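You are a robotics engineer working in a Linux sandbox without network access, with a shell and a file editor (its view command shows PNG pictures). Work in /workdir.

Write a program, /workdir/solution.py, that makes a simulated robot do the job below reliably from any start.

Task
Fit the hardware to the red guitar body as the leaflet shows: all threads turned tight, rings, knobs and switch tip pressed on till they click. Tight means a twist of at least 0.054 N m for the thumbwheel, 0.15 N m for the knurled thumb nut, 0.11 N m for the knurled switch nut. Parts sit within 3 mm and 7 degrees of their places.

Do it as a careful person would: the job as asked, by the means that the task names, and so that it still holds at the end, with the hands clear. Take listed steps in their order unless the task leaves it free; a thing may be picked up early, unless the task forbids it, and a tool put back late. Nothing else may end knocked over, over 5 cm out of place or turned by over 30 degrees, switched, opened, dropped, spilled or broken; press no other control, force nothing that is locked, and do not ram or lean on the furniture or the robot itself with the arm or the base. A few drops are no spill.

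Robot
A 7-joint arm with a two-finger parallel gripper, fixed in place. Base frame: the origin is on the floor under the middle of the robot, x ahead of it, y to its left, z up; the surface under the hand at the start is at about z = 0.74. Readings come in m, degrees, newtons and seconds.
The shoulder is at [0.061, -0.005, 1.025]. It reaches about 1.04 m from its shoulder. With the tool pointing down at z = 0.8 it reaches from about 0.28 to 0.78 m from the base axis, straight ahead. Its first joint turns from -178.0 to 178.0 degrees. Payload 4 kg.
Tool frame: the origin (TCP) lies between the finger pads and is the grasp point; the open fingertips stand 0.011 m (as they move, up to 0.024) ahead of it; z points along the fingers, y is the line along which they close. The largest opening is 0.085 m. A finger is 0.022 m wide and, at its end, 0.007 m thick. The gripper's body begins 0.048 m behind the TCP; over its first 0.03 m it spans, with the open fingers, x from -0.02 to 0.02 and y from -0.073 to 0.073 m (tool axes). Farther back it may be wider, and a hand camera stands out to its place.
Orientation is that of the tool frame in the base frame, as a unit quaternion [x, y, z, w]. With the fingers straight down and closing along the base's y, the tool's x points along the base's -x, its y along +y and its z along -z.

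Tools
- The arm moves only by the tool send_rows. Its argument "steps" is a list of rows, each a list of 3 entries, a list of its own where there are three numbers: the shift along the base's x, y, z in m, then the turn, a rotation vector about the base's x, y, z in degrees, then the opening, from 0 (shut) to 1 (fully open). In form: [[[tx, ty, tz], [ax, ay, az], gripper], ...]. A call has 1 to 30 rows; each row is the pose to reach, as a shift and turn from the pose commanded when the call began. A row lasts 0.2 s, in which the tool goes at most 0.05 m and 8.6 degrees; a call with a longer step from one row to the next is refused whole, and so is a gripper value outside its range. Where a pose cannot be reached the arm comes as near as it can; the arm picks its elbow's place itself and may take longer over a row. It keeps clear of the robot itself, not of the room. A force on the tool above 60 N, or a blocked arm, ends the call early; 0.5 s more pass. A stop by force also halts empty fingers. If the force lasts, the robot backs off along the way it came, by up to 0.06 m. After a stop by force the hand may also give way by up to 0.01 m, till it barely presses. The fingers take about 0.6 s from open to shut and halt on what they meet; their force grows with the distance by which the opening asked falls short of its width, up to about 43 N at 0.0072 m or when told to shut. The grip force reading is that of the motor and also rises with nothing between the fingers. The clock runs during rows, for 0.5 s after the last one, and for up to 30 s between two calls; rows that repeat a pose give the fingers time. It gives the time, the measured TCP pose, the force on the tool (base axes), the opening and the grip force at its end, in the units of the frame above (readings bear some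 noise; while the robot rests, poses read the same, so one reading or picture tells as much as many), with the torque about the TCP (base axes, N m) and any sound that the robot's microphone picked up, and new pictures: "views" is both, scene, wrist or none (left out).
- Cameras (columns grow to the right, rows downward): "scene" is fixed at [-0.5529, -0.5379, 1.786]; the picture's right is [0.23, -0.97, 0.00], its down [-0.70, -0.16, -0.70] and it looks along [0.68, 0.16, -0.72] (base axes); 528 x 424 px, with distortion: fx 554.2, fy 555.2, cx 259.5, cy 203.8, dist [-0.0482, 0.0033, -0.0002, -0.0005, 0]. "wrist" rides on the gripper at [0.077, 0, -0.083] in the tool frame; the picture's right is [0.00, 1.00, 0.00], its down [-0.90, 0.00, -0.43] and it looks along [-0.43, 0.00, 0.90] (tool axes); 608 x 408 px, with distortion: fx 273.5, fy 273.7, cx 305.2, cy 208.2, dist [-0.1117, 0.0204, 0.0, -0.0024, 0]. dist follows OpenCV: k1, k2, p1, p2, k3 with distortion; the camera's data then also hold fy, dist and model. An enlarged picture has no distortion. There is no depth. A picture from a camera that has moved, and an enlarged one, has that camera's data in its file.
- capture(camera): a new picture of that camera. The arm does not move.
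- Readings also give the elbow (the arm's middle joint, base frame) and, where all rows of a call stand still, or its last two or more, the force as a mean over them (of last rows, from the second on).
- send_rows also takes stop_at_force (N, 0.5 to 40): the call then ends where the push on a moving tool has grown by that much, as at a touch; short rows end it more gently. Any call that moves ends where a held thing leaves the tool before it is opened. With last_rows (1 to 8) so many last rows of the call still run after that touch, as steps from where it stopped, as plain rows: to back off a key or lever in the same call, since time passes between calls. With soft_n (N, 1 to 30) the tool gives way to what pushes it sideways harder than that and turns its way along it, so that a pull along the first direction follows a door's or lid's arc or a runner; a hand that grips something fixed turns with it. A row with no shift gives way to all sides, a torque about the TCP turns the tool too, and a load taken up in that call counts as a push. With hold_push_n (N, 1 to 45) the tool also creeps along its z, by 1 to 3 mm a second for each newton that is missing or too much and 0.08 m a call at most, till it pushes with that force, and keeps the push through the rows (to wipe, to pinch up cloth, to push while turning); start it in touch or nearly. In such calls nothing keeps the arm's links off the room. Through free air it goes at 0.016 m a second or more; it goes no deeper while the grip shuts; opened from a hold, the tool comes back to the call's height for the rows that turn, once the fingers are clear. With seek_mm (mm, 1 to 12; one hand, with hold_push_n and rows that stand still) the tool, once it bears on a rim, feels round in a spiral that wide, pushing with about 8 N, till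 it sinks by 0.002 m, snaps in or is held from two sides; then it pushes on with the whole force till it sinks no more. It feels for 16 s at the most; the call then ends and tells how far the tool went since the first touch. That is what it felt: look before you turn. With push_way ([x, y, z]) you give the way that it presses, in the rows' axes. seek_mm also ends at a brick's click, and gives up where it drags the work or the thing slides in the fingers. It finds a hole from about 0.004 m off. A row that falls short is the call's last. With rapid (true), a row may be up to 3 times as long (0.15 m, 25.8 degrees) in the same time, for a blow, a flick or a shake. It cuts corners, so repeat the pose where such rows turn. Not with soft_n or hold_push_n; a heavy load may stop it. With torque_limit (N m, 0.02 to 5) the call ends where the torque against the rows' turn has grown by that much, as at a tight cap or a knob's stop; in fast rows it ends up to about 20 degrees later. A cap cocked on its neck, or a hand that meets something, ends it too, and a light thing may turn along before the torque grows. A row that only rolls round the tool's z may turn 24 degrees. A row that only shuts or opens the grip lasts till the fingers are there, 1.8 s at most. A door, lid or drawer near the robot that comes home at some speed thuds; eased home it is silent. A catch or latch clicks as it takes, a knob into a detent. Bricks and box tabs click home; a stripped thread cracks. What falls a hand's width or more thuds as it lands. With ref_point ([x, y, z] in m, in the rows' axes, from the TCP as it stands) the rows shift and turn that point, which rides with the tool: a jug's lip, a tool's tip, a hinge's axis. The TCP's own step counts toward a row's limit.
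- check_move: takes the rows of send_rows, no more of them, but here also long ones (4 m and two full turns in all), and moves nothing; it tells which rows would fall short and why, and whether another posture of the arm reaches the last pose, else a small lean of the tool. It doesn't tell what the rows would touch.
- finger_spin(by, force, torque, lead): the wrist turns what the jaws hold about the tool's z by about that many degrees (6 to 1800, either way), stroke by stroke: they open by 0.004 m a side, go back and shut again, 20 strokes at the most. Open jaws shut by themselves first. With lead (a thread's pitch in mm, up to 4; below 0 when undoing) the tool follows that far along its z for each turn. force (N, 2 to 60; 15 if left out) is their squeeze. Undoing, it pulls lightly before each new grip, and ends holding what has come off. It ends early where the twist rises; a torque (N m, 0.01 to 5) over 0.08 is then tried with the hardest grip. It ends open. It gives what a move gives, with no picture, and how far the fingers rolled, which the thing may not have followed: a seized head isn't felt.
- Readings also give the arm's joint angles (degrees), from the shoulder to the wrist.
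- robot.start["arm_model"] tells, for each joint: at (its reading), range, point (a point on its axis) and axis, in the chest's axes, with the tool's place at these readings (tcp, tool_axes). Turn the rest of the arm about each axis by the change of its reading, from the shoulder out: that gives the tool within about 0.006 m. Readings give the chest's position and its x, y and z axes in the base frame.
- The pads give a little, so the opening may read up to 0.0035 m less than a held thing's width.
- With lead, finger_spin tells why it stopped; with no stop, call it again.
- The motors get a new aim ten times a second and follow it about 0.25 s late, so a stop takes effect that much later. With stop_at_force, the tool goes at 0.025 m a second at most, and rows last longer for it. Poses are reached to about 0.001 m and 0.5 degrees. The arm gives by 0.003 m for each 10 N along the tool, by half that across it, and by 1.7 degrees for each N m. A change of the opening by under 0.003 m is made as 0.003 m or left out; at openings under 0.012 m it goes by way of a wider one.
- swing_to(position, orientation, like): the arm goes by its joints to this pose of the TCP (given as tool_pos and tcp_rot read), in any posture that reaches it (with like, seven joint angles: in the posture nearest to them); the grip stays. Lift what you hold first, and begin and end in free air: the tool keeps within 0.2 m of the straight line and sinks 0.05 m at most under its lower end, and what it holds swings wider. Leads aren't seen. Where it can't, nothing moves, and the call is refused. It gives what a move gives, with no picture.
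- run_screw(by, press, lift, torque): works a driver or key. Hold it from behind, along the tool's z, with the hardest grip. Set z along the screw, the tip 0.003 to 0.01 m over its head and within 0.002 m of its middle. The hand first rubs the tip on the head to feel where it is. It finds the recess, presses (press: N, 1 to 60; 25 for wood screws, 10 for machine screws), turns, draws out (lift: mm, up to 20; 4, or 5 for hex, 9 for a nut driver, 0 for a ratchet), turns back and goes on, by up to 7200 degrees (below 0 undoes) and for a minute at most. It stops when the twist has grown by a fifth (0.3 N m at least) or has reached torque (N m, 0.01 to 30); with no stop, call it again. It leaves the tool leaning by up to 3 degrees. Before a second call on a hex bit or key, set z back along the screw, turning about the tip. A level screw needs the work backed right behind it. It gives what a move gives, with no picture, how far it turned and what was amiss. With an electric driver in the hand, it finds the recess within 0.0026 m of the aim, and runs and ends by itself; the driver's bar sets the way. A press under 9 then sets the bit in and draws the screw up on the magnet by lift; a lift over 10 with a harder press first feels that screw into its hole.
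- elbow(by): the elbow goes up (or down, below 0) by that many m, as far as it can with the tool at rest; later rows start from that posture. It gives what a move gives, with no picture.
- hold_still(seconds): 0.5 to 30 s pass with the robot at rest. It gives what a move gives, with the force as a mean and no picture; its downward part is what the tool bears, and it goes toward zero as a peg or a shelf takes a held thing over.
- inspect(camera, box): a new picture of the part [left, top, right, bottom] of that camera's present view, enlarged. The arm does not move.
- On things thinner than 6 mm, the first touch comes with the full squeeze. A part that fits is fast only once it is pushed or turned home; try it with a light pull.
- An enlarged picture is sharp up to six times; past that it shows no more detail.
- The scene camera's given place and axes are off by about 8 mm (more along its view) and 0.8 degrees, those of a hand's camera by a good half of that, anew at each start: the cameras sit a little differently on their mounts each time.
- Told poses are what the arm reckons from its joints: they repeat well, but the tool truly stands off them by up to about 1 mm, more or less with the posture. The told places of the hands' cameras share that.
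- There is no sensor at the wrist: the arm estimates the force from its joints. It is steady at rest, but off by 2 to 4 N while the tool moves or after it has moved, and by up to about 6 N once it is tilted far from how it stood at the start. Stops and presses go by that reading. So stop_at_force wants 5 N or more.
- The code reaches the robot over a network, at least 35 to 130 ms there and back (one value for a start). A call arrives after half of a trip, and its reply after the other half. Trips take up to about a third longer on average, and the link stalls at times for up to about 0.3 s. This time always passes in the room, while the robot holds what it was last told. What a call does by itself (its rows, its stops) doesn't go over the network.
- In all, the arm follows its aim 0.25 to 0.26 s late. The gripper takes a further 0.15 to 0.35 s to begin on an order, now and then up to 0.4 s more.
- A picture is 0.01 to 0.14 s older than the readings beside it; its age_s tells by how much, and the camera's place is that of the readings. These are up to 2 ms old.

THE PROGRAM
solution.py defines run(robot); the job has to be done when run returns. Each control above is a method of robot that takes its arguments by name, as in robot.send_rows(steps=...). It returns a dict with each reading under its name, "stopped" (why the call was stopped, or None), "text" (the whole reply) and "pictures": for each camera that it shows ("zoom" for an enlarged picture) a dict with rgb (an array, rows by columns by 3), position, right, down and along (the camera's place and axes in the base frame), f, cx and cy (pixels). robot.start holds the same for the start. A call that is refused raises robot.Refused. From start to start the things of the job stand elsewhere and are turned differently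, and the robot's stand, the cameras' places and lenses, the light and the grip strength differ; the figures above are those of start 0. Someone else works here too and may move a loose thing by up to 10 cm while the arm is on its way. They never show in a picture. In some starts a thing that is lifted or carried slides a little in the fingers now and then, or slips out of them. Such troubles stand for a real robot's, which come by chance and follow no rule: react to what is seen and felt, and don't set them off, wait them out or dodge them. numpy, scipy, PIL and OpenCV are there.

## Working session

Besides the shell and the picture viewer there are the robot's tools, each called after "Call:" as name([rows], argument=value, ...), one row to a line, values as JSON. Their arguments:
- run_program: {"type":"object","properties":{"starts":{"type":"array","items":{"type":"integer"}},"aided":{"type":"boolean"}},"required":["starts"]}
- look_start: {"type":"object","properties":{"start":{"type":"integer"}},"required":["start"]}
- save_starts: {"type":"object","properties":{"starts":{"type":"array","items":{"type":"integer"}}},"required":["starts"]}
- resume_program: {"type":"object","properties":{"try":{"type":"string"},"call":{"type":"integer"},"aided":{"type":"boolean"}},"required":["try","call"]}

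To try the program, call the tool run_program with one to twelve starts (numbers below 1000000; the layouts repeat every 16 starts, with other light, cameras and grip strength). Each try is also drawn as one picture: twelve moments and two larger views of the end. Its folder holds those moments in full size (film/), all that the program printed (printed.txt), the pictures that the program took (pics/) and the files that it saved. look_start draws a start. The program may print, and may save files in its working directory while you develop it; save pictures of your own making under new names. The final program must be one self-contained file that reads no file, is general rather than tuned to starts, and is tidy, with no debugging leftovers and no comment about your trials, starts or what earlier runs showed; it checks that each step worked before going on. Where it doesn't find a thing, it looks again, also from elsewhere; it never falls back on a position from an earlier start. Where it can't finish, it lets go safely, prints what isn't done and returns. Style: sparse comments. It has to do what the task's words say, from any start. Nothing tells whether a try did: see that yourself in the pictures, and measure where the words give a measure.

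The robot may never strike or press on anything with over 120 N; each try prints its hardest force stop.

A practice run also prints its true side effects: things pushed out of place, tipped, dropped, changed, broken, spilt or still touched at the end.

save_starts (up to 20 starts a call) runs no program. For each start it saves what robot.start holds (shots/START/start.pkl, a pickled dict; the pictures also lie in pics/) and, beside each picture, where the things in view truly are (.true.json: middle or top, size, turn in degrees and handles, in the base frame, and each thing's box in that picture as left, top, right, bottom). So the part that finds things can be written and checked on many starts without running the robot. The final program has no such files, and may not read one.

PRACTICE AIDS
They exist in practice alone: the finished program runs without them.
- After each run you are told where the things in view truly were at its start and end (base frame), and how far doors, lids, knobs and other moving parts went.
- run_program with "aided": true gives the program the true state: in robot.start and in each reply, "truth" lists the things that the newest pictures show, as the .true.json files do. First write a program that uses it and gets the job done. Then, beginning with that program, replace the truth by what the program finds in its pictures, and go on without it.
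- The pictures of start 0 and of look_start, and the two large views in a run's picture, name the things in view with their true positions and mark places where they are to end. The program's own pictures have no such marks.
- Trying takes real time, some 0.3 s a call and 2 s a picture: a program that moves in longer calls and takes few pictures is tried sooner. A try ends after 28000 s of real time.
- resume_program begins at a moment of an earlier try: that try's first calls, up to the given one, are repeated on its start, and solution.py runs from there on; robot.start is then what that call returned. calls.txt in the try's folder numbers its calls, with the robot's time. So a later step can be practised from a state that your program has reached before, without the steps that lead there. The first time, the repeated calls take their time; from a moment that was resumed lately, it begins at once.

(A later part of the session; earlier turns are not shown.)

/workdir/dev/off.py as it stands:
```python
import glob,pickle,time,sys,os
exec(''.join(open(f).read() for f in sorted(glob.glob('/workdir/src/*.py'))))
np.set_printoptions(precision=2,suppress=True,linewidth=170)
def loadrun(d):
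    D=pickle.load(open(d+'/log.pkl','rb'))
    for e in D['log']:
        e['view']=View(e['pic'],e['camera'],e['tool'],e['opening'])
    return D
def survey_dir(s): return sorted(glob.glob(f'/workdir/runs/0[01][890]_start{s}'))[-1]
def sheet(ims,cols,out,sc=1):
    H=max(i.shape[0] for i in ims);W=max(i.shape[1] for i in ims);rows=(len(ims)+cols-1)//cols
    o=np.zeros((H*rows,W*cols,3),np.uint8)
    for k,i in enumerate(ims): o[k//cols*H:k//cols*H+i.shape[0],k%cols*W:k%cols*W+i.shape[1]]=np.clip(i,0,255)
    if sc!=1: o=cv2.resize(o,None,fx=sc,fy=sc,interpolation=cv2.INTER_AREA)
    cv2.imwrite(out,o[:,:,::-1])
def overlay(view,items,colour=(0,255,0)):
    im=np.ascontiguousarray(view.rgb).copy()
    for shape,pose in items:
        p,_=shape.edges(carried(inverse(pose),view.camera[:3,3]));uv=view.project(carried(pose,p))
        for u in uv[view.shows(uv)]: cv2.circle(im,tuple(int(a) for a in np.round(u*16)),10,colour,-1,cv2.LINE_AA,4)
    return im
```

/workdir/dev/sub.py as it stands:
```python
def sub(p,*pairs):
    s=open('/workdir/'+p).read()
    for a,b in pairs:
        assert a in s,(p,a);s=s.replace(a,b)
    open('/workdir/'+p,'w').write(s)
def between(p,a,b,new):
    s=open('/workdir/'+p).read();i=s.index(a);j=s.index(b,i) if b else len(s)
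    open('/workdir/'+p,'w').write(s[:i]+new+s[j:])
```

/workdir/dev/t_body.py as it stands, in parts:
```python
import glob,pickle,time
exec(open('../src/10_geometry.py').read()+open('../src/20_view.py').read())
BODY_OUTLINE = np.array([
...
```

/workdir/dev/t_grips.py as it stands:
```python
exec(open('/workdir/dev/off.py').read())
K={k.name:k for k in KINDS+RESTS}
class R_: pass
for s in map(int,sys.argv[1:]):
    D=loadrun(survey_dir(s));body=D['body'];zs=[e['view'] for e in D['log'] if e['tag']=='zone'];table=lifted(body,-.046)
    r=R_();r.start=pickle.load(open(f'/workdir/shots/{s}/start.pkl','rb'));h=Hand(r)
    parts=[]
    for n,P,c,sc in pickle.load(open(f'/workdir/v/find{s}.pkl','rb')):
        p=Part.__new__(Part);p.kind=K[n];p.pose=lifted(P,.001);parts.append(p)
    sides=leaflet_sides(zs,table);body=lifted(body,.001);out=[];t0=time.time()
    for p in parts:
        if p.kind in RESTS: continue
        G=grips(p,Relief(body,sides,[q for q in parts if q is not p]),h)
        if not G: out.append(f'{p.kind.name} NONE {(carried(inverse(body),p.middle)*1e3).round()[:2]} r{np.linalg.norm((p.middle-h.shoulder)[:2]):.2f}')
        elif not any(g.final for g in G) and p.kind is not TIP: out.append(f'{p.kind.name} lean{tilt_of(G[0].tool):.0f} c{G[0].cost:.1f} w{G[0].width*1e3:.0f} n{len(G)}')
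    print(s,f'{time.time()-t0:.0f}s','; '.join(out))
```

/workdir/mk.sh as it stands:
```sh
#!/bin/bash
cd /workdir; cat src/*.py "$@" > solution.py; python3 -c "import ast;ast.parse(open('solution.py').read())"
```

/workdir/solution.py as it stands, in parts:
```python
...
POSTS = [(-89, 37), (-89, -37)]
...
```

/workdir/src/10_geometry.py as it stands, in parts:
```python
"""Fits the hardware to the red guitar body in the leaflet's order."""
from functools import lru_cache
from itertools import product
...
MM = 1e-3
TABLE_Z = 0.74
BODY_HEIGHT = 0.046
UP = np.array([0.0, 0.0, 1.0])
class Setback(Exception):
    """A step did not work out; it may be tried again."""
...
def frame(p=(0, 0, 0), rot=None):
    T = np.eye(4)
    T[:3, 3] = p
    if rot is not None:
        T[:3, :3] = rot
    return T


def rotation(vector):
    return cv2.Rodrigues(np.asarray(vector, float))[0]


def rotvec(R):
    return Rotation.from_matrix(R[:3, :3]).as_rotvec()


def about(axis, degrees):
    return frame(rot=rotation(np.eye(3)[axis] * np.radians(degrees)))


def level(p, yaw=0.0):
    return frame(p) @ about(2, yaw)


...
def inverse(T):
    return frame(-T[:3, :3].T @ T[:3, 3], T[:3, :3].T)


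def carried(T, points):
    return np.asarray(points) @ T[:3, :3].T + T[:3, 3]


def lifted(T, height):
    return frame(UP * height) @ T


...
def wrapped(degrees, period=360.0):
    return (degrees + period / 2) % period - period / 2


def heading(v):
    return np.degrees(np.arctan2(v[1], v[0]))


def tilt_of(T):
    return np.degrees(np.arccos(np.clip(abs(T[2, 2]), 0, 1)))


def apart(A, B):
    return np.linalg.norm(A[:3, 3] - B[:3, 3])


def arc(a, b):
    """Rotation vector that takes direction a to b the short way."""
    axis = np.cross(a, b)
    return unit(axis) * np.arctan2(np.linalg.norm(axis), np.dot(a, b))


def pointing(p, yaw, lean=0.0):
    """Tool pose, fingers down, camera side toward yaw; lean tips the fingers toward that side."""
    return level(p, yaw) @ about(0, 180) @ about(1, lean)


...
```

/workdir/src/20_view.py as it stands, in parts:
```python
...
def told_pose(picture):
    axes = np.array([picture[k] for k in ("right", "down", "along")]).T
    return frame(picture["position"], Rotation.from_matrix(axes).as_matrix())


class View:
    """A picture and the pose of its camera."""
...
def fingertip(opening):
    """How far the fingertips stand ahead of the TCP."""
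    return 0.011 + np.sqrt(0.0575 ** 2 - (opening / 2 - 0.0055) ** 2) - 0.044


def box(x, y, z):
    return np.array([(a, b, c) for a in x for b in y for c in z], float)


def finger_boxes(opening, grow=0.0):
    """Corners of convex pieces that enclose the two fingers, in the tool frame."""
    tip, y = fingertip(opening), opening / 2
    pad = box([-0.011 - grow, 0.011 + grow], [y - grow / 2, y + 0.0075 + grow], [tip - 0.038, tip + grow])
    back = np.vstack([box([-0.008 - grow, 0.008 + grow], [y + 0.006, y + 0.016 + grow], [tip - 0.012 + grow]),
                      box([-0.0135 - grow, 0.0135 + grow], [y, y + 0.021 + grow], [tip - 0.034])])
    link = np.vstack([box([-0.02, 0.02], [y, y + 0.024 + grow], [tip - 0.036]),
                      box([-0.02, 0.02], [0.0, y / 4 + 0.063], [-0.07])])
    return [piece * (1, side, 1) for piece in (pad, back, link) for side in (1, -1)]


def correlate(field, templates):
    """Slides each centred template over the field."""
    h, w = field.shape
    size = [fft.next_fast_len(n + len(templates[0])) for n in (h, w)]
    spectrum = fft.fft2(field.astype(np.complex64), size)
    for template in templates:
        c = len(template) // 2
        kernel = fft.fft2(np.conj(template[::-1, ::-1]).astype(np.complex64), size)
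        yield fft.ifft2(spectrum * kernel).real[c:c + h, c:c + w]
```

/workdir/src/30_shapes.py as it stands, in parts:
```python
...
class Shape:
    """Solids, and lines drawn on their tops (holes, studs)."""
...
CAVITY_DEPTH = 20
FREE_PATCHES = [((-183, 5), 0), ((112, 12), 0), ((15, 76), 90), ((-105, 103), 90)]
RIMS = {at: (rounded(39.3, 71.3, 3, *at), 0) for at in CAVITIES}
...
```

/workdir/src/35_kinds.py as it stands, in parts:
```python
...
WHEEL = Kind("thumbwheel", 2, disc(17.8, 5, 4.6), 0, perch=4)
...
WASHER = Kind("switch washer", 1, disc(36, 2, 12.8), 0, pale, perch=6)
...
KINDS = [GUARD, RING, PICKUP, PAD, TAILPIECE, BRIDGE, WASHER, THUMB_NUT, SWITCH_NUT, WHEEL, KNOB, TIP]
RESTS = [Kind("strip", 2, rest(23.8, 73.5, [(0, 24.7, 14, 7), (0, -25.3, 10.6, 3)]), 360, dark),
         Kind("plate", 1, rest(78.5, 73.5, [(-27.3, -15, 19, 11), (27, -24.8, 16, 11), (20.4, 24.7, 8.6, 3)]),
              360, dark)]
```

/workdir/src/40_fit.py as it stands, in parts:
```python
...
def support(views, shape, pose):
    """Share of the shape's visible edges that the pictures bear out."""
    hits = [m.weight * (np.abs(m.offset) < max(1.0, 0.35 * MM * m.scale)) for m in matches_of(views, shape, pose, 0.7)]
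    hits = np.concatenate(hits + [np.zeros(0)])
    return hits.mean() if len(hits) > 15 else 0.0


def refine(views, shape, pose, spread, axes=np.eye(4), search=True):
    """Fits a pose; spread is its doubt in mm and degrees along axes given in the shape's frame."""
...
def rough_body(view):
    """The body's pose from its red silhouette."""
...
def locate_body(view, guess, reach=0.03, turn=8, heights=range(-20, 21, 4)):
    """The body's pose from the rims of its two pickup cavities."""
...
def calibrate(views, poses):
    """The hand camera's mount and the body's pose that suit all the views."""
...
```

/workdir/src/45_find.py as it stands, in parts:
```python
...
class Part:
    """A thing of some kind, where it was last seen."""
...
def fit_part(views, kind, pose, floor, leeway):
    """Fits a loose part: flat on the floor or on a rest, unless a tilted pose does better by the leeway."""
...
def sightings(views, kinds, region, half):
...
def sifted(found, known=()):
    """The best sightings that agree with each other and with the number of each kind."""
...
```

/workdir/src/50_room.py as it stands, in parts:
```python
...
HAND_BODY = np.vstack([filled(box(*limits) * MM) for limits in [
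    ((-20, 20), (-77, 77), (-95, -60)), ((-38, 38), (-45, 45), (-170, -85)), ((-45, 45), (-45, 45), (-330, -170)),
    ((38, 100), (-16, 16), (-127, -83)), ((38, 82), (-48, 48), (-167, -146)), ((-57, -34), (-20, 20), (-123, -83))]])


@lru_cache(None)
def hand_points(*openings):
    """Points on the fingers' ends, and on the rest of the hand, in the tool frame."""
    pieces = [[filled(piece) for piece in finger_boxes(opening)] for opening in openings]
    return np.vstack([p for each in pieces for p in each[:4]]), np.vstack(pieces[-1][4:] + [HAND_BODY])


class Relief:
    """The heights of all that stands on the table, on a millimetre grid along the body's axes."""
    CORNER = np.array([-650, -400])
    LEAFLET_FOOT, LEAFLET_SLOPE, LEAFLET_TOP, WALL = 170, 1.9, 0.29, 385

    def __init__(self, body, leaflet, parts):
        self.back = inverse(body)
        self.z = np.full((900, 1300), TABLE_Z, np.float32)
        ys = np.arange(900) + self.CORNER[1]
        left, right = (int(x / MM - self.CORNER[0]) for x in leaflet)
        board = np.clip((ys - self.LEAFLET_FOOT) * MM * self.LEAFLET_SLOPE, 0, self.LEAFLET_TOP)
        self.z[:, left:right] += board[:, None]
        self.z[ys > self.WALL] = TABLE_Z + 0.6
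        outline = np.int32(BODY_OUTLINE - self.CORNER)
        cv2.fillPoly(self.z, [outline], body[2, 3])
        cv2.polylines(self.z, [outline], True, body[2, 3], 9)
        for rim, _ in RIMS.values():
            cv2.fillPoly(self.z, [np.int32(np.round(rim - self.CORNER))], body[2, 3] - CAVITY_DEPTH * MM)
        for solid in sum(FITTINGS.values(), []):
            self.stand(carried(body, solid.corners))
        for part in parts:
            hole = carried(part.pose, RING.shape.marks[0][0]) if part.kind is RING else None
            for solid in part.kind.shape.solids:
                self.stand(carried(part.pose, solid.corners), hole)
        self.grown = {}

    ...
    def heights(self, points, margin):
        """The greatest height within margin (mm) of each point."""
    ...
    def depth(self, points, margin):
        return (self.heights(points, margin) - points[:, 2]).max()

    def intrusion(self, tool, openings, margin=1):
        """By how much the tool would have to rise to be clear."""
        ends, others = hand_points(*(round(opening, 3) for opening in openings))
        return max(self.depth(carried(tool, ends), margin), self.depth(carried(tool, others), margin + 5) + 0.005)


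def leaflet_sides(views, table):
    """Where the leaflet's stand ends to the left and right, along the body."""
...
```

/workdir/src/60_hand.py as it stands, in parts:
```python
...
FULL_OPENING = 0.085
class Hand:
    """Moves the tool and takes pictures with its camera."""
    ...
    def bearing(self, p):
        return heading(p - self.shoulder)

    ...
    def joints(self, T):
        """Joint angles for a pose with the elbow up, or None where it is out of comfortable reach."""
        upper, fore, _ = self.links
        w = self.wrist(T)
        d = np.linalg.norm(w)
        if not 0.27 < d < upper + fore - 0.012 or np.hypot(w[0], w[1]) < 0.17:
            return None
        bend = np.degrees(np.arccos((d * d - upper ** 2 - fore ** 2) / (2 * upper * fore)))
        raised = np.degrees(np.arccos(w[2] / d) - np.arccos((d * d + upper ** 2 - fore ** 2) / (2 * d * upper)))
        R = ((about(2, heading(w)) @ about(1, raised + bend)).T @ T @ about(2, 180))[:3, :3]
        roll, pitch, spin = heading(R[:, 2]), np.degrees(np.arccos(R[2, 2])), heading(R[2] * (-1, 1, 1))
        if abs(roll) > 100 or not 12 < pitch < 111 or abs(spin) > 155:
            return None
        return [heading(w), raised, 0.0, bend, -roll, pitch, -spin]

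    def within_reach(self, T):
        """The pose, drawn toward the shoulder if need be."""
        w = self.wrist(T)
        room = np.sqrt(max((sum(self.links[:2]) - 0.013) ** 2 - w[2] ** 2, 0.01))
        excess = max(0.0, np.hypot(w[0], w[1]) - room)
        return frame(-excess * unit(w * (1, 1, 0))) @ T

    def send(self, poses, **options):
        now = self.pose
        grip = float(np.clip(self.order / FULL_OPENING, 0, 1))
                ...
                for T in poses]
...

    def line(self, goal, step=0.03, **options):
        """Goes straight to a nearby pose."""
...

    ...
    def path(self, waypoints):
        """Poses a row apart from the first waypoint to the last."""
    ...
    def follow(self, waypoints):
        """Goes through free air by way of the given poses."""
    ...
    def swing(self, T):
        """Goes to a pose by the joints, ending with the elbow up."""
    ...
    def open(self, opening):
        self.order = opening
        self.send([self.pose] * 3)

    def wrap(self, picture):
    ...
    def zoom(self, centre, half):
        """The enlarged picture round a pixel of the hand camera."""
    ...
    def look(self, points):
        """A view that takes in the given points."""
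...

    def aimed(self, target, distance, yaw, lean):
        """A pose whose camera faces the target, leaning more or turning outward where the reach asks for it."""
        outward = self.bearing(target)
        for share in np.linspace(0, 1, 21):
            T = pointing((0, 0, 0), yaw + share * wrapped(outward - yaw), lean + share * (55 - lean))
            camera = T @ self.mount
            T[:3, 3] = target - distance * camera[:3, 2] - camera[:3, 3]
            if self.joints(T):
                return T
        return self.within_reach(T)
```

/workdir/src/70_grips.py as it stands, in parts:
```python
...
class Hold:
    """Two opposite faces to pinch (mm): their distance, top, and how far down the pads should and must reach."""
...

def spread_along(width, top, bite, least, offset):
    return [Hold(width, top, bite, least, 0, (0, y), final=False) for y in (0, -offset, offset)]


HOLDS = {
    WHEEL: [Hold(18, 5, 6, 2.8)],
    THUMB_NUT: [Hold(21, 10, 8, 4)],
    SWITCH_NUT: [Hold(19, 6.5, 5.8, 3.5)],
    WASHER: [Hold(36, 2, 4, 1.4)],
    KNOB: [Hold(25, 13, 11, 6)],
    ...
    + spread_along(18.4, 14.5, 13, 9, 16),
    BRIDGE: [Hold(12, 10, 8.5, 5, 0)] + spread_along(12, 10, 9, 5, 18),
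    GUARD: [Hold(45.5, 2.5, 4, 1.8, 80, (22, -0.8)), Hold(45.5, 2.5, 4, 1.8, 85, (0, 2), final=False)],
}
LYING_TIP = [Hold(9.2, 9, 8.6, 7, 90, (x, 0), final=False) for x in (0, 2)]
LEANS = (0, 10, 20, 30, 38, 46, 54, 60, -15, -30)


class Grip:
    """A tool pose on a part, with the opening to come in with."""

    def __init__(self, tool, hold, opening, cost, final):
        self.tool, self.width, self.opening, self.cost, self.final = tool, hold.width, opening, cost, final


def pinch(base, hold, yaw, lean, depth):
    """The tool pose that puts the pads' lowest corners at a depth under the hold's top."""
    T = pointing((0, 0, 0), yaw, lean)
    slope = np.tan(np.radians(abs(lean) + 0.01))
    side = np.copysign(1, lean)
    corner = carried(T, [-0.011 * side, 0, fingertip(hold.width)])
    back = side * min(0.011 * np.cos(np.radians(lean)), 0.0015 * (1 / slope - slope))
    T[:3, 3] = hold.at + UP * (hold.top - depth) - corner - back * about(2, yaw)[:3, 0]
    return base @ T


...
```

View /workdir/v/a.png

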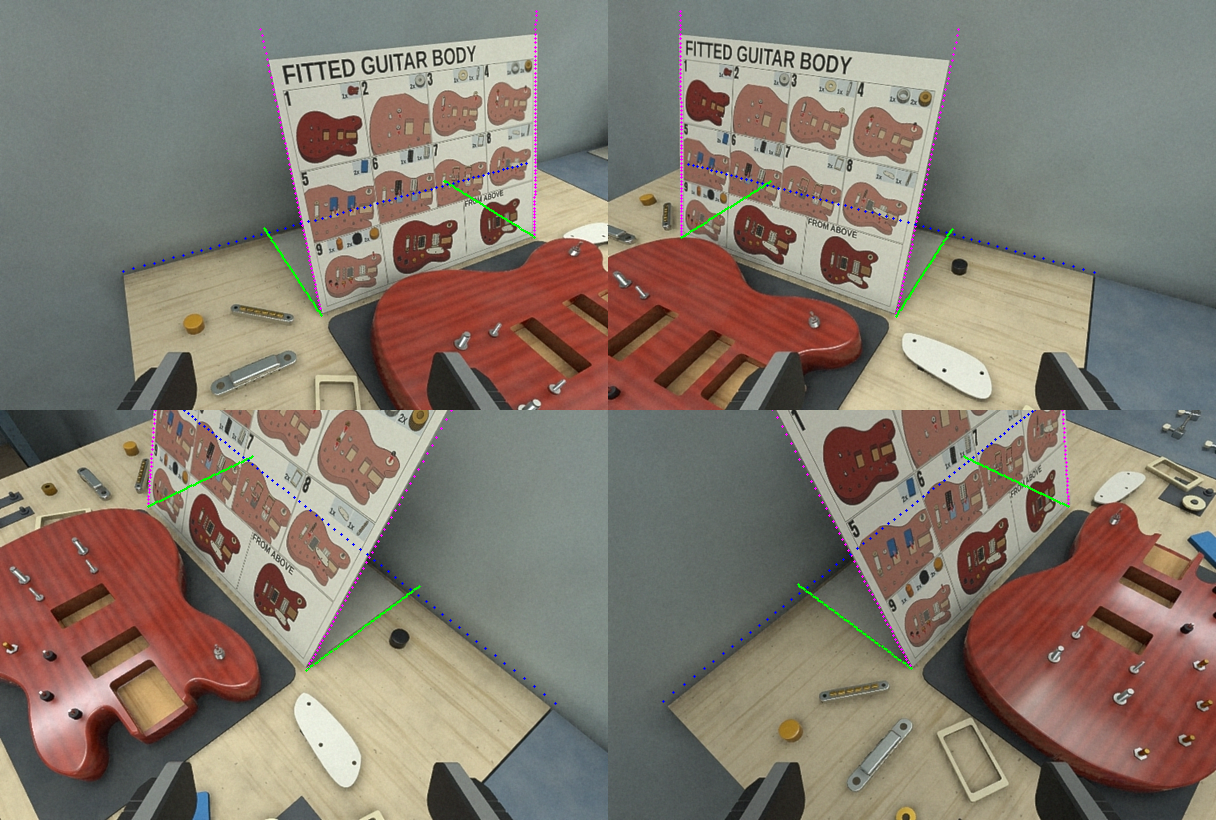

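```bash
cd /workdir && python3 - <<'EOF'
exec(open('/workdir/dev/sub.py').read())
sub('src/30_shapes.py',('((112, 12), 0), ',''))
sub('src/50_room.py',('170, 1.9, 0.29, 385','172, 1.75, 0.27, 382'),
('return np.vstack([p for each in pieces for p in each[:4]]), np.vstack(pieces[-1][4:] + [HAND_BODY])','return np.vstack([p for each in pieces for p in each[:6]]), np.vstack(pieces[-1][6:] + [HAND_BODY])'),
('    ((-20, 20), (-77, 77), (-95, -60)), ((-38, 38), (-45, 45), (-170, -85)), ((-45, 45), (-45, 45), (-330, -170)),\n','    ((-36, 36), (-45, 45), (-170, -85)), ((-42, 42), (-42, 42), (-330, -170)),\n'),
('margin + 5) + 0.005)','margin + 3) + 0.004)'))
between('src/20_view.py','def finger_boxes','def correlate','''def finger_boxes(opening, grow=0.0):
    """Corners of convex pieces that enclose the two fingers, in the tool frame, from the tips back."""
    tip, y = fingertip(opening), opening / 2

    def section(x, inner, outer, z):
        return box([-x - grow, x + grow], [inner - grow / 2, outer + grow], [z + grow])
    heel, knee = section(0.0135, y, y + 0.021, tip - 0.034), section(0.02, y, y + 0.033, tip - 0.046)
    pieces = [(section(0.011, y, y + 0.0075, tip), section(0.011, y, y + 0.0075, tip - 0.038)),
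              (section(0.008, y + 0.006, y + 0.014, tip - 0.009), heel), (heel, knee),
              (knee, section(0.02, 0, y / 3 + 0.063, -0.075)),
              (section(0.02, 0, y / 3 + 0.063, -0.075), section(0.02, 0, y / 3 + 0.055, -0.097))]
    return [np.vstack(piece) * (1, side, 1) for piece in pieces for side in (1, -1)]


''')
sub('src/60_hand.py',('upper + fore - 0.012','upper + fore - 0.008'),('sum(self.links[:2]) - 0.013','sum(self.links[:2]) - 0.007'),('abs(roll) > 100','abs(roll) > 130'))
between('src/70_grips.py','def pinch',None,'''def pinch(base, hold, yaw, lean, roll):
    """The tool pose that puts the pads' lowest corners as far down the hold as they should go."""
    T = pointing((0, 0, 0), yaw, lean)
    slope = np.tan(np.radians(abs(lean) + 0.01))
    side = np.copysign(1, lean)
    corner = carried(T, [-0.011 * side, 0, fingertip(hold.width)])
    back = side * min(0.011 * np.cos(np.radians(lean)), 0.0015 * (1 / slope - slope))
    ahead = about(2, yaw)[:3, 0]
    T[:3, 3] = -corner - back * ahead
    return base @ frame(hold.at + UP * (hold.top - hold.bite), rotation(ahead * np.radians(roll))) @ T


def grips(part, relief, hand, awkward=False):
    """The ways to take hold of a part where it lies, the best first; awkward ones turn it as the jaws close."""
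    lying = tilt_of(part.pose) > 60
    base = part.pose @ inverse(part.kind.lying) if lying else part.pose
    outward = hand.bearing(part.middle)
    found = []
    for hold in LYING_TIP if lying else HOLDS[part.kind]:
        skews = (0, -13, 13, -25, 25, -35, 35) if awkward and hold.way is not None else (0,)
        rolls = (0, -11, 11) if awkward and 0.005 < hold.top and hold.width < 0.03 else (0,)
        if hold.way is None:
            yaws = outward - heading(base[:3, 0]) + np.arange(-150, 151, 5 if awkward else 10)
        else:
            yaws = (hold.way + 90, hold.way - 90)
        for yaw, skew, lean, roll in product(yaws, skews, LEANS, rolls):
            span = hold.width / np.cos(np.radians(skew)) + 0.022 * np.tan(np.radians(abs(skew)))
            tool = pinch(base, hold, yaw + skew, lean, roll)
            if (span > FULL_OPENING - 0.005 or tilt_of(tool) > 62 or abs(tool[2, 1]) > 0.3
                    or not hand.joints(lifted(tool, 0.01))):
                continue
            for gap, margin, penalty in ((0.011, 3, 0), (0.008, 2, 1), (0.005, 1, 3)):
                opening = min(span + gap, FULL_OPENING)
                rise = max(0.0, relief.intrusion(tool, (hold.width, opening), margin) + 0.0004)
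                if hold.bite - rise >= hold.least:
                    cost = (penalty + 2 * rise / hold.bite + tilt_of(tool) / 20 + 8 * abs(tool[2, 1]) + abs(skew) / 6
                            + abs(wrapped(heading(tool[:3, 0]) - outward)) / 120 + np.linalg.norm(hold.at) * 40)
                    found.append(Grip(lifted(tool, rise), hold, opening, cost, hold.final and not (lean or skew or roll)))
                    break
    if found or awkward:
        return sorted(found, key=lambda grip: grip.cost)
    return grips(part, relief, hand, awkward=True)
''')
sub('src/70_grips.py',('''def spread_along(width, top, bite, least, offset):
    return [Hold(width, top, bite, least, 0, (0, y), final=False) for y in (0, -offset, offset)]''','''def spread_along(width, top, bite, least, offset):
    return [Hold(width, top, bite, least, 0, (0, y), final=False) for y in (0, -offset, offset)]'''),('spread_along(12, 10, 9, 5, 18)','spread_along(12, 10, 9, 5, 24)'),
("Hold(45.5, 2.5, 4, 1.8, 85, (0, 2), final=False)],","Hold(45.5, 2.5, 4, 1.8, 85, (0, 2), final=False),\n            Hold(41, 2.5, 4, 1.8, 85, (-20, 4), final=False)],"))
EOF
sed -i "s/if p.kind in RESTS: continue/if p.kind in RESTS or p.kind in(WHEEL,WASHER): continue/; s/ and p.kind is not TIP:/ and G[0].cost>2.5:/" dev/t_grips.py
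export OMP_NUM_THREADS=1 OPENBLAS_NUM_THREADS=1; (python3 dev/t_grips.py 0 1 2 3 4 5 6 7 > v/o1.txt 2>&1 &  python3 dev/t_grips.py 8 9 10 11 12 13 14 15 > v/o2.txt 2>&1; wait); cat v/o1.txt v/o2.txt
```

```text
0 2s 
1 2s knob lean54 c3.1 w25 n4
2 3s 
3 2s 
4 3s pickup lean60 c4.0 w38 n1
5 2s bridge lean0 c2.9 w12 n1
6 2s tailpiece lean32 c4.4 w18 n23
7 2s knob NONE [237. 266.] r0.89; tailpiece lean54 c3.0 w58 n4
8 3s bridge lean11 c3.2 w12 n226
9 3s tailpiece lean23 c3.1 w18 n232
10 2s pickguard lean30 c4.2 w46 n32; tailpiece lean60 c4.1 w18 n1
11 3s bridge lean10 c2.6 w12 n7; switch tip NONE [349. 266.] r0.85
12 2s 
13 2s knob lean60 c6.3 w25 n1
14 3s pickguard lean30 c4.2 w46 n32; bridge lean11 c5.0 w12 n12
15 2s 
```

```bash
cd /workdir && python3 - <<'EOF'
exec(open('/workdir/dev/sub.py').read())
sub('src/50_room.py',('margin + 3) + 0.004)','2 * margin + 1) + 0.003)'))
sub('src/70_grips.py',("for x in (0, 2)]","for x in (0, 2)] + [Hold(17, 9, 8.6, 7, 0, final=False)]"),('54, 60, -15','54, 60, 64, -15'),('tilt_of(tool) > 62','tilt_of(tool) > 65'),('5 if awkward else 10','3 if awkward else 10'))
EOF
export OMP_NUM_THREADS=1 OPENBLAS_NUM_THREADS=1; (python3 dev/t_grips.py 1 4 7 > v/o1.txt 2>&1 &  python3 dev/t_grips.py 10 11 13 > v/o2.txt 2>&1; wait); cat v/o1.txt v/o2.txt
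```

```text
1 2s knob lean54 c3.1 w25 n6
4 2s pickup lean64 c3.6 w38 n3
7 3s knob lean61 c8.2 w25 n1; tailpiece lean54 c3.0 w58 n4
10 3s pickguard lean30 c4.2 w46 n35; tailpiece lean60 c4.1 w18 n1
11 2s 
13 2s knob lean64 c4.5 w25 n2
```

```bash
cd /workdir && python3 - <<'EOF'
exec(open('/workdir/dev/sub.py').read())
sub('src/50_room.py',("    LEAFLET_FOOT, LEAFLET_SLOPE, LEAFLET_TOP, WALL = 172, 1.75, 0.27, 382\n",""),
('''        ys = np.arange(900) + self.CORNER[1]
        left, right = (int(x / MM - self.CORNER[0]) for x in leaflet)
        board = np.clip((ys - self.LEAFLET_FOOT) * MM * self.LEAFLET_SLOPE, 0, self.LEAFLET_TOP)
        self.z[:, left:right] += board[:, None]
        self.z[ys > self.WALL] = TABLE_Z + 0.6
''',''),('self.back = inverse(body)','self.back, self.leaflet = inverse(body), leaflet'),
('class Relief:','LEAFLET_FOOT, LEAFLET_LEAN, LEAFLET_HEIGHT, WALL = 0.173, np.radians(30), 0.27, 0.382\n\n\nclass Relief:'),
('''2 * margin + 1) + 0.003)
''','''2 * margin + 1) + 0.003)

    def gap(self, tool, opening, load=np.zeros((0, 3))):
        """How far the hand and its load keep from the leaflet and the wall behind it."""
        points = np.vstack(hand_points(round(opening, 3)) + (load,))
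        x, y, z = (carried(self.back @ tool, points) + UP * BODY_HEIGHT).T
        before = (LEAFLET_FOOT - y) * np.cos(LEAFLET_LEAN) + z * np.sin(LEAFLET_LEAN)
        board = np.max([self.leaflet[0] - x, x - self.leaflet[1], before, -before - 0.04, z - LEAFLET_HEIGHT], axis=0)
        return min(board.min(), WALL - y.max())
'''))
sub('src/50_room.py',('(-123, -83))]])\n\n\n@lru','(-123, -83))]])\n\n\n@lru'))
sub('src/70_grips.py',("if hold.bite - rise >= hold.least:","if hold.bite - rise >= hold.least and relief.gap(tool, opening) > (4 * margin - 2) * MM:"),
('''                    found.append(Grip(lifted(tool, rise), hold, opening, cost, hold.final and not (lean or skew or roll)))
''','''                    held = inverse(lifted(pinch(base, hold, yaw, lean, 0), rise)) @ part.pose
                    final = hold.final and not (lean or skew or roll)
                    found.append(Grip(lifted(tool, rise), held, hold.width, opening, cost, final))
'''))
between('src/70_grips.py','class Grip:','def pinch','''Grip = namedtuple("Grip", "tool held width opening cost final")


''')
sub('src/10_geometry.py',('from functools','from collections import namedtuple\nfrom functools'))
EOF
cat > src/80_bench.py <<'EOF'


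# ---------------------------------------------------------------- looking round and moving about

class Lost(Setback):
    """A part is not where it was thought to be."""


class Bench:
    """Knows where things are, and moves the hand among them."""

    def __init__(self, robot):
        self.robot, self.hand = robot, Hand(robot)
        self.body, self.leaflet = None, (-0.3, 0.27)
        self.loose, self.fitted, self.held = [], [], None

    @property
    def table(self):
        return lifted(self.body, -BODY_HEIGHT)

    @property
    def load(self):
        return carried(self.held.pose, self.held.kind.corners) if self.held else np.zeros((0, 3))

    def relief(self, without=None):
        return Relief(self.body, self.leaflet, [part for part in self.loose + self.fitted if part is not without])

    def floor_under(self, p):
        return float(Relief(self.body, self.leaflet, []).heights(p, 0))

    def find_body(self):
        hand = self.hand
        scene = self.robot.start["pictures"]["scene"]
        _, body = rough_body(View(scene, told_pose(scene)))
        middle = carried(body, [-0.02, -0.03, 0])
        hand.swing(hand.aimed(middle, 0.42, hand.bearing(middle), 25.5))
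        _, body = rough_body(hand.wrap(hand.zoom(np.zeros(2), np.full(2, np.inf))))
        views, poses = [], []
        for x, distance, yaw, lean in [(0, 0.26, 0, 10), (-0.09, 0.25, 80, 0), (0.09, 0.25, 80, 5),
                                       (-0.09, 0.25, -80, 5), (0.09, 0.25, -80, 0), (0, 0.21, 0, -5)]:
            hand.follow([hand.aimed(carried(body, [x, 0, 0]), distance, heading(body[:3, 1]) + yaw, lean)])
            margin = 0.012 if views else 0.03
            view = hand.look(carried(body, box([-0.065 - margin, 0.065 + margin], [-0.036 - margin, 0.036 + margin], [0])))
            score, pose = locate_body(view, body)
            if not views:
                body = level(np.r_[pose[:2, 3], body[2, 3]], heading(pose[:3, 0]))
            views.append(view)
            poses.append(pose)
        hand.mount, self.body, error = calibrate(views, poses)

    def overlook(self, x, y, height, tiles, half):
        """Views of tiles of the table from one place above it."""
        self.travel(self.hand.aimed(carried(self.table, [x, y, 0]), height, heading(self.body[:3, 1]), 25.5))
        return [self.hand.look(carried(self.table, box([a - half[0], a + half[0]], [b - half[1], b + half[1]], [0])))
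                for a, b in tiles]

    def survey(self):
        """Finds the loose parts and their rests."""
        self.hand.order = FULL_OPENING
        kinds = [kind for kind in KINDS + RESTS if sum(part.kind is kind for part in self.fitted) < kind.count]
        found, sides = [], []
        for x in (-0.345, -0.015, 0.315):
            if abs(x) > 0.1:
                views = self.overlook(x, 0.06, 0.42, [(x, y) for y in (-0.12, 0.06, 0.24)], (0.15, 0.1))
                found += sightings(views, kinds, self.table @ frame([x, 0.06, 0]), (0.13, 0.27))
                sides += views
            else:
                views = self.overlook(x, -0.19, 0.42, [(x - 0.12, -0.16), (x + 0.12, -0.16)], (0.14, 0.09))
                found += sightings(views, kinds, self.table @ frame([x, -0.16, 0]), (0.21, 0.045))
        self.leaflet = leaflet_sides(sides, self.table)
        self.loose = sifted(found, self.fitted)

    def travel(self, goal):
        """Goes to a pose, low over what is in the way and round the leaflet."""
        hand, relief, load = self.hand, self.relief(), self.load
        opening = max(hand.order, hand.width)

        def detour(T):
            x, y, _ = carried(relief.back, T[:3, 3])
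            side = min(0, self.leaflet[0] - 0.13 - x) if x < 0 else max(0, self.leaflet[1] + 0.13 - x)
            aside = frame(self.body[:3, 0] * side * (y > 0.15)) @ T
            return [aside, frame(-self.body[:3, 1] * max(0, y - 0.04)) @ aside]

        def raised(poses):
            need = np.array([max([relief.intrusion(T, [opening], 6)] + (
                [relief.depth(carried(T, load), 6)] if self.held else [])) + 0.008 for T in poses]).clip(0)
            s = np.cumsum([0] + [np.linalg.norm((a - b)[:2, 3]) + 0.003 for a, b in zip(poses, poses[1:])])
            z = np.array([T[2, 3] for T in poses])
            slack = (np.abs(s[:, None] - s) - 0.02).clip(0) + 1.0 * (need == 0)
            rise = ((z + need - slack).max(1) - z).clip(0)
            return [hand.within_reach(lifted(T, h)) for T, h in zip(poses, rise)]
        start = hand.pose
        out, back = detour(start), detour(goal)
        wanted = min([0.015] + [relief.gap(T, opening, load) - 0.002 for T in (start, goal)])
        routes = []
        for way in ([], [out[1], back[1]], out + back[::-1]):
            poses = raised(hand.path([start] + way + [goal]))
            routes.append((min(wanted, *(relief.gap(T, opening, load) for T in poses)), poses))
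            if routes[-1][0] >= wanted:
                break
        gap, poses = max(routes, key=lambda route: route[0])
        if gap < min(wanted, 0) - 0.003:
            raise Setback("there is no way round the leaflet")
        hand.follow(poses + [goal, goal])

    def view_of(self, pose, kind, margin=0.008):
        corners = carried(pose, kind.corners[::3])
        return self.hand.look(np.vstack([corners + shift for shift in box(*[[-margin, margin]] * 2, [0])]))

    def viewpoint(self, target, distance, yaw, lean):
        """A free pose from which to see the target."""
        relief, hand = self.relief(), self.hand
        for back, turn in product((0, 0.04, 0.09, 0.16), (0, -30, 30, -60, 60)):
            T = hand.aimed(target, distance + back, hand.bearing(target) + yaw + turn, lean)
            if relief.gap(T, hand.order) > 0.015 and relief.intrusion(T, [hand.order], 6) < -0.01:
                return T
        raise Setback("there is no room to look from")
EOF
python3 - <<'EOF'
exec(open('/workdir/dev/sub.py').read())
EOF
cat > src/85_handling.py <<'EOF'


# ---------------------------------------------------------------- picking up and setting down

class Handler(Bench):
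    """Picks parts up and brings them to a place."""

    def watch(self, part):
        """Corrects a loose part's pose from a close look."""
        view = self.view_of(part.pose, part.kind)
        floor = self.floor_under(part.middle)
        part.views = part.views[-2:] + [view]
        pose = fit_part(part.views, part.kind, part.pose, floor, 0.06)
        if support([view], part.kind.shape, pose) < 0.5:
            raise Lost(f"the {part.kind.name} is not where it was")
        part.pose = pose

    def approach(self, part, choose):
        """Comes close to a part, looking on the way, till the chosen grip holds good; None if there is none."""
        hand = self.hand
        part.views = []
        if part.kind in (WHEEL, WASHER):
            for yaw in (-60, 60):
                self.travel(self.viewpoint(part.middle, 0.2, yaw, -5))
                self.watch(part)
        for looks in range(5):
            grip = choose(grips(part, self.relief(part), hand))
            if grip is None:
                return None
            start = grip.tool @ frame(-0.045 * UP)
            if looks and apart(start, hand.pose) < 0.008 and np.linalg.norm(rotvec(start @ inverse(hand.pose))) < 0.2:
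                return grip
            hand.order = grip.opening
            self.travel(hand.within_reach(start))
            self.watch(part)
        return grip

    def grasp(self, part, grip):
        hand = self.hand
        hand.order = grip.opening
        hand.line(grip.tool @ frame(-0.03 * UP))
        hand.line(grip.tool, 0.003, stop_at_force=8)
        if apart(hand.pose, grip.tool) > 0.002:
            hand.line(hand.pose @ frame(-0.04 * UP))
            raise Lost(f"the fingers met something beside the {part.kind.name}")
        hand.open(max(0.0, grip.width - 0.009))
        if not -0.004 < hand.width - grip.width < 0.003:
            self.let_go(0.012)
            raise Lost(f"the {part.kind.name} was not gripped")
        self.loose.remove(part)
        part.pose = inverse(hand.pose) @ grip.tool @ grip.held
        self.held = part
        hand.line(hand.within_reach(lifted(hand.pose, 0.016)), 0.006)

    def let_go(self, gap=0.008, back=0.03):
        hand = self.hand
        self.held = None
        hand.open(min(hand.width + gap, FULL_OPENING))
        hand.line(hand.within_reach(hand.pose @ frame(-back * UP)), 0.01)

    def check_hold(self):
        """Measures how the part sits between the fingers."""
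        part, shape = self.held, self.held.kind.shape
        view = self.view_of(self.hand.pose @ part.pose, part.kind, 0.004)
        axes = frame(UP * part.kind.height / 2, part.pose[:3, :3].T)
        fits = [refine([view], shape, view.tool @ part.pose, spread, axes)
                for spread in ((0.7, 0.2, 0.5, 0.7, 1.5, 0.7), (2, 0.3, 2, 2, 6, 2))]
        scores = [support([view], shape, fit) for fit in fits]
        if max(scores) < 0.45:
            raise Lost(f"the {part.kind.name} has slipped")
        part.pose = inverse(view.tool) @ fits[int(scores[1] > scores[0] + 0.05)]

    def sight_body(self, at):
        """The body's pose as its fittings near a place show it from here."""
        near = [place for place in FITTINGS if np.hypot(*np.subtract(place, at)) < 60]
        rims = [rim for place, rim in RIMS.items() if np.hypot(*np.subtract(place, at)) < 60]
        shape = Shape(sum((FITTINGS[place] for place in near), []), rims)
        points = np.vstack([solid.corners for solid in shape.solids] + [p for p, _ in shape.marks])
        view = self.hand.look(np.vstack([carried(self.body, points + shift) for shift in box(*[[-0.006, 0.006]] * 2, [0])]))
        view.screens = [(part.kind.shape, part.pose) for part in self.fitted + self.loose if part.kind not in RESTS]
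        if self.held:
            view.screens.append((self.held.kind.shape, view.tool @ self.held.pose))
        body = refine([view], shape, self.body, (0.6, 0.6, 0.15, 0.01, 0.01, 0.1), frame(np.r_[at, 0] * MM))
        return body if support([view], shape, body) > 0.4 else None
EOF
python3 - <<'EOF'
exec(open('/workdir/dev/sub.py').read())
sub('src/60_hand.py',("        self.send([self.pose] * 3)","        self.send([self.pose] * 2)"))
EOF
cat > dev/devtools.py <<'EOF'

import pickle, time as _time, traceback as _tb
LOG=[];VERBOSE=[1];CALLS=[0]
np.set_printoptions(precision=2,suppress=True,linewidth=200)
def keep(tag, view, **k):
    LOG.append(dict(tag=tag,call=CALLS[0],pic=dict(rgb=view.rgb,f=view.f,cx=view.centre[0],cy=view.centre[1],dist=view.k),camera=view.camera,tool=view.tool,opening=view.opening,**k))
def dump(**k):
    pickle.dump(dict(log=LOG,**k),open('log.pkl','wb'))
class Traced:
    def __init__(s,r): s.r=r;s.start=r.start;s.Refused=r.Refused;s.bench=None
    def __getattr__(s,n):
        f=getattr(s.r,n)
        def g(**k):
            r=f(**k);CALLS[0]+=1
            if n!='inspect' and (VERBOSE[0]>1 or VERBOSE[0] and (r.get('stopped') or n not in('send_rows','swing_to') or len(k)>1 and n=='send_rows')):
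                b=s.bench.body if s.bench and s.bench.body is not None else np.eye(4)
                print(f"  #{CALLS[0]} {n} { {a:v for a,v in k.items() if a!='steps'} } p{carried(inverse(b),r['tool_pos'])*1e3} F{np.array(r['wrist_force'])} Tz{r['torque'][2]:.3f} w{r['grip_width']*1e3:.1f} g{r['grip_force']:.0f} stop={r['stopped']}",
                      {a:v for a,v in r.items() if a not in KNOWN})
                if VERBOSE[0]>2: print('     ',r['text'][:900].replace('\n',' | '))
            return r
        return g
KNOWN={'clock','tool_pos','tcp_rot','wrist_force','torque','grip_width','grip_force','joint angles','elbow','chest position','chest axes','stopped','text','pictures','truth','arm_model'}
def rel(b,P):
    Q=inverse(b)@P;return f"{Q[:3,3]*1e3} rot{np.degrees(rotvec(Q))}"
def state(f):
    return dict(body=f.body,mount=f.hand.mount,leaflet=f.leaflet,order=f.hand.order,offsets=f.hand.offsets,
      parts={g:[(p.kind.name,p.pose,p.colour,p.score) for p in L if p] for g,L in(('loose',f.loose),('fitted',f.fitted),('held',[f.held]))})
def restore(f,S):
    K={k.name:k for k in KINDS+RESTS}
    f.body,f.hand.mount,f.leaflet,f.hand.order,f.hand.offsets=S['body'],S['mount'],S['leaflet'],S['order'],S['offsets']
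    def mk(n,P,c,s):
        p=Part.__new__(Part);p.kind,p.pose,p.colour,p.score,p.views=K[n],P,c,s,[];return p
    f.loose,f.fitted,held=([mk(*a) for a in S['parts'][g]] for g in('loose','fitted','held'));f.held=held[0] if held else None
def mark(f,name):
    pickle.dump(state(f),open(f'state_{CALLS[0]}.pkl','wb'));print(f'== {name} at call {CALLS[0]} t={f.hand.reply["clock"]:.0f}')
_look=Hand.look
def _l(s,p):
    v=_look(s,p);keep('look',v);return v
Hand.look=_l
EOF
cat > dev/e7.py <<'EOF'
def run(robot):
    R=Traced(robot);f=Handler(R);R.bench=f;hand=f.hand
    try:
        f.find_body();f.survey();print([(p.kind.name,round(p.score,2)) for p in f.loose],f.leaflet);mark(f,'surveyed')
        part=max((p for p in f.loose if p.kind is WHEEL),key=lambda p:p.pose[2,3])
        grip=f.approach(part,lambda G:next((g for g in G if g.final),None));print('part',rel(f.table,part.pose),'held',rel(np.eye(4),grip.held))
        VERBOSE[0]=2
        f.grasp(part,grip);VERBOSE[0]=1
        at=POSTS[0];seat=f.body@level(np.r_[at,19.1]*MM,0)
        def tool(seat,h):
            T=pointing((0,0,0),heading(f.body[:3,1]));T=frame(rot=rotation(arc((T@part.pose)[:3,2],UP)))@T
            T[:3,3]=seat[:3,3]+UP*h-(T@part.pose)[:3,3];return T
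        f.travel(tool(seat,.025));print('held',rel(np.eye(4),part.pose));f.check_hold();print('held',rel(np.eye(4),part.pose))
        b=f.sight_body(at);print('body',rel(f.body,b));seat=b@level(np.r_[at,19.1]*MM,0)
        VERBOSE[0]=3
        hand.line(tool(seat,.002));hand.line(tool(seat,.002));mark(f,'above')
        hand.line(tool(seat,-.008),.0007,stop_at_force=6);print('wheel',rel(f.body,hand.pose@part.pose));f.view_of(hand.pose@part.pose,WHEEL);mark(f,'touch')
        for i in range(3):
            hand.reply=R.finger_spin(by=1800,force=15,torque=.08,lead=.7);print('wheel',rel(f.body,hand.pose@part.pose));f.view_of(hand.pose@part.pose,WHEEL,.015)
    except Exception: _tb.print_exc(file=__import__('sys').stdout)
    dump()
EOF
./mk.sh dev/devtools.py dev/e7.py
```

```text
(no output)
```

Call:
run_program(starts=[9])

```text
start 9: the program ran to its end; ended at 42 s after 21 calls; force stops 0; side effects: none; picture: runs/013_start9/film.png
truly, at the start (base frame, m): pickup pad middle [0.08, -0.46, 0.744], turned -138.0 degrees; silver pickup middle [0.005, -0.504, 0.751], turned 101.0 degrees; pickup pad middle [0.448, -0.064, 0.744], turned -134.0 degrees; black pickup middle [0.529, -0.042, 0.751], turned -55.0 degrees; guitar bridge middle [0.723, -0.249, 0.747], turned -46.0 degrees; tailpiece middle [0.759, -0.349, 0.747], turned -122.0 degrees; switch washer middle [0.139, -0.623, 0.749], turned -135.0 degrees; pickguard middle [0.259, -0.675, 0.749], turned -141.0 degrees; pickup ring middle [0.169, -0.567, 0.743], turned 41.0 degrees; pickup ring middle [0.558, -0.17, 0.743], turned 72.0 degrees; thumbwheel middle [0.586, -0.117, 0.744], turned -127.0 degrees; knurled thumb nut middle [0.58, 0.015, 0.745], turned -99.0 degrees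; thumbwheel middle [0.607, -0.07, 0.751], turned -135.0 degrees; knurled thumb nut middle [0.438, -0.116, 0.745], turned -48.0 degrees; gold knob middle [0.025, -0.591, 0.747], turned 152.0 degrees; gold knob middle [0.629, -0.241, 0.747], turned 114.0 degrees
truly, at the end (base frame, m): pickup pad middle [0.08, -0.46, 0.744], turned -138.0 degrees; silver pickup middle [0.005, -0.504, 0.751], turned 101.0 degrees; pickup pad middle [0.448, -0.064, 0.744], turned -134.0 degrees; black pickup middle [0.529, -0.042, 0.751], turned -55.0 degrees; guitar bridge middle [0.723, -0.249, 0.747], turned -46.0 degrees; tailpiece middle [0.759, -0.349, 0.747], turned -122.0 degrees; switch washer middle [0.139, -0.623, 0.749], turned -135.0 degrees; pickguard middle [0.259, -0.675, 0.749], turned -141.0 degrees; pickup ring middle [0.169, -0.567, 0.743], turned 41.0 degrees; pickup ring middle [0.558, -0.17, 0.743], turned 72.0 degrees; thumbwheel middle [0.586, -0.117, 0.744], turned -127.0 degrees; knurled thumb nut middle [0.58, 0.015, 0.745], turned -99.0 degrees; thumbwheel middle [0.607, -0.07, 0.751], turned -135.0 degrees; knurled thumb nut middle [0.438, -0.116, 0.745], turned -48.0 degrees; gold knob middle [0.025, -0.591, 0.747], turned 152.0 degrees; gold knob middle [0.629, -0.241, 0.747], turned 114.0 degrees
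Traceback (most recent call last):
  File "solution.py", line 1243, in run
    f.find_body();f.survey();print([(p.kind.name,round(p.score,2)) for p in f.loose],f.leaflet);mark(f,'surveyed')
                  ~~~~~~~~^^
  File "solution.py", line 1067, in survey
    views = self.overlook(x, -0.19, 0.42, [(x - 0.12, -0.16), (x + 0.12, -0.16)], (0.14, 0.09))
  File "solution.py", line 1052, in overlook
    self.travel(self.hand.aimed(carried(self.table, [x, y, 0]), height, heading(self.body[:3, 1]), 25.5))
    ~~~~~~~~~~~^^^^^^^^^^^^^^^^^^^^^^^^^^^^^^^^^^^^^^^^^^^^^^^^^^^^^^^^^^^^^^^^^^^^^^^^^^^^^^^^^^^^^^^^^^
  File "solution.py", line 1103, in travel
    hand.follow(poses + [goal, goal])
    ~~~~~~~~~~~^^^^^^^^^^^^^^^^^^^^^^
  File "solution.py", line 873, in follow
    if self.send(poses[i:i + 22]):
       ~~~~~~~~~^^^^^^^^^^^^^^^^^
  File "solution.py", line 837, in send
    self.reply = self.robot.send_rows(steps=rows, **options)
                 ~~~~~~~~~~~~~~~~~~~~^^^^^^^^^^^^^^^^^^^^^^^
  File "solution.py", line 1214, in g
    r=f(**k);CALLS[0]+=1
Refused: row 1 steps farther than a row can; nothing moved
```

```bash
cd /workdir && tail -4 runs/013_start9/calls.txt | cut -c1-220
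python3 - <<'EOF'
exec(open('/workdir/dev/sub.py').read())
between('src/60_hand.py','    def aimed(',None,'''    def aimed(self, target, distance, yaw, lean):
        """A pose whose camera faces the target, leaning or turned otherwise where the reach asks for it."""
        outward = wrapped(self.bearing(target) - yaw)
        changes = sorted(product(np.linspace(0, 1, 5), range(-30, 56, 5)), key=lambda c: abs(c[1]) + 30 * c[0])
        for share, more in changes:
            T = pointing((0, 0, 0), yaw + share * outward, np.clip(lean + more, -25, 55))
            camera = T @ self.mount
            T[:3, 3] = target - distance * camera[:3, 2] - camera[:3, 3]
            if self.joints(T):
                return T
        raise Setback("the camera cannot be brought there")
''')
sub('src/60_hand.py',('''            if self.send(poses[i:i + 22]):
                raise Setback(f"the arm was stopped on its way ({self.reply['stopped']})")
''','''            rows = poses[i:i + 22]
            if self.send(rows) or apart(self.pose, rows[-1]) > 0.015:
                raise Setback(f"the arm was held up on its way ({self.reply['stopped']})")
'''))
sub('src/80_bench.py',('def overlook(self, x, y, height, tiles, half):','def overlook(self, x, y, lean, tiles, half):'),("[x, y, 0]), height, heading(self.body[:3, 1]), 25.5))","[x, y, 0]), 0.42, heading(self.body[:3, 1]), lean))"),
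('self.overlook(x, 0.06, 0.42,','self.overlook(x, 0.06, 25.5,'),('self.overlook(x, -0.19, 0.42,','self.overlook(x, -0.19, 12,'))
EOF
./mk.sh dev/devtools.py dev/e7.py
```

```text
17 32.9 s inspect
18 33.0 s inspect
19 33.1 s inspect
20 42.3 s send_rows
```

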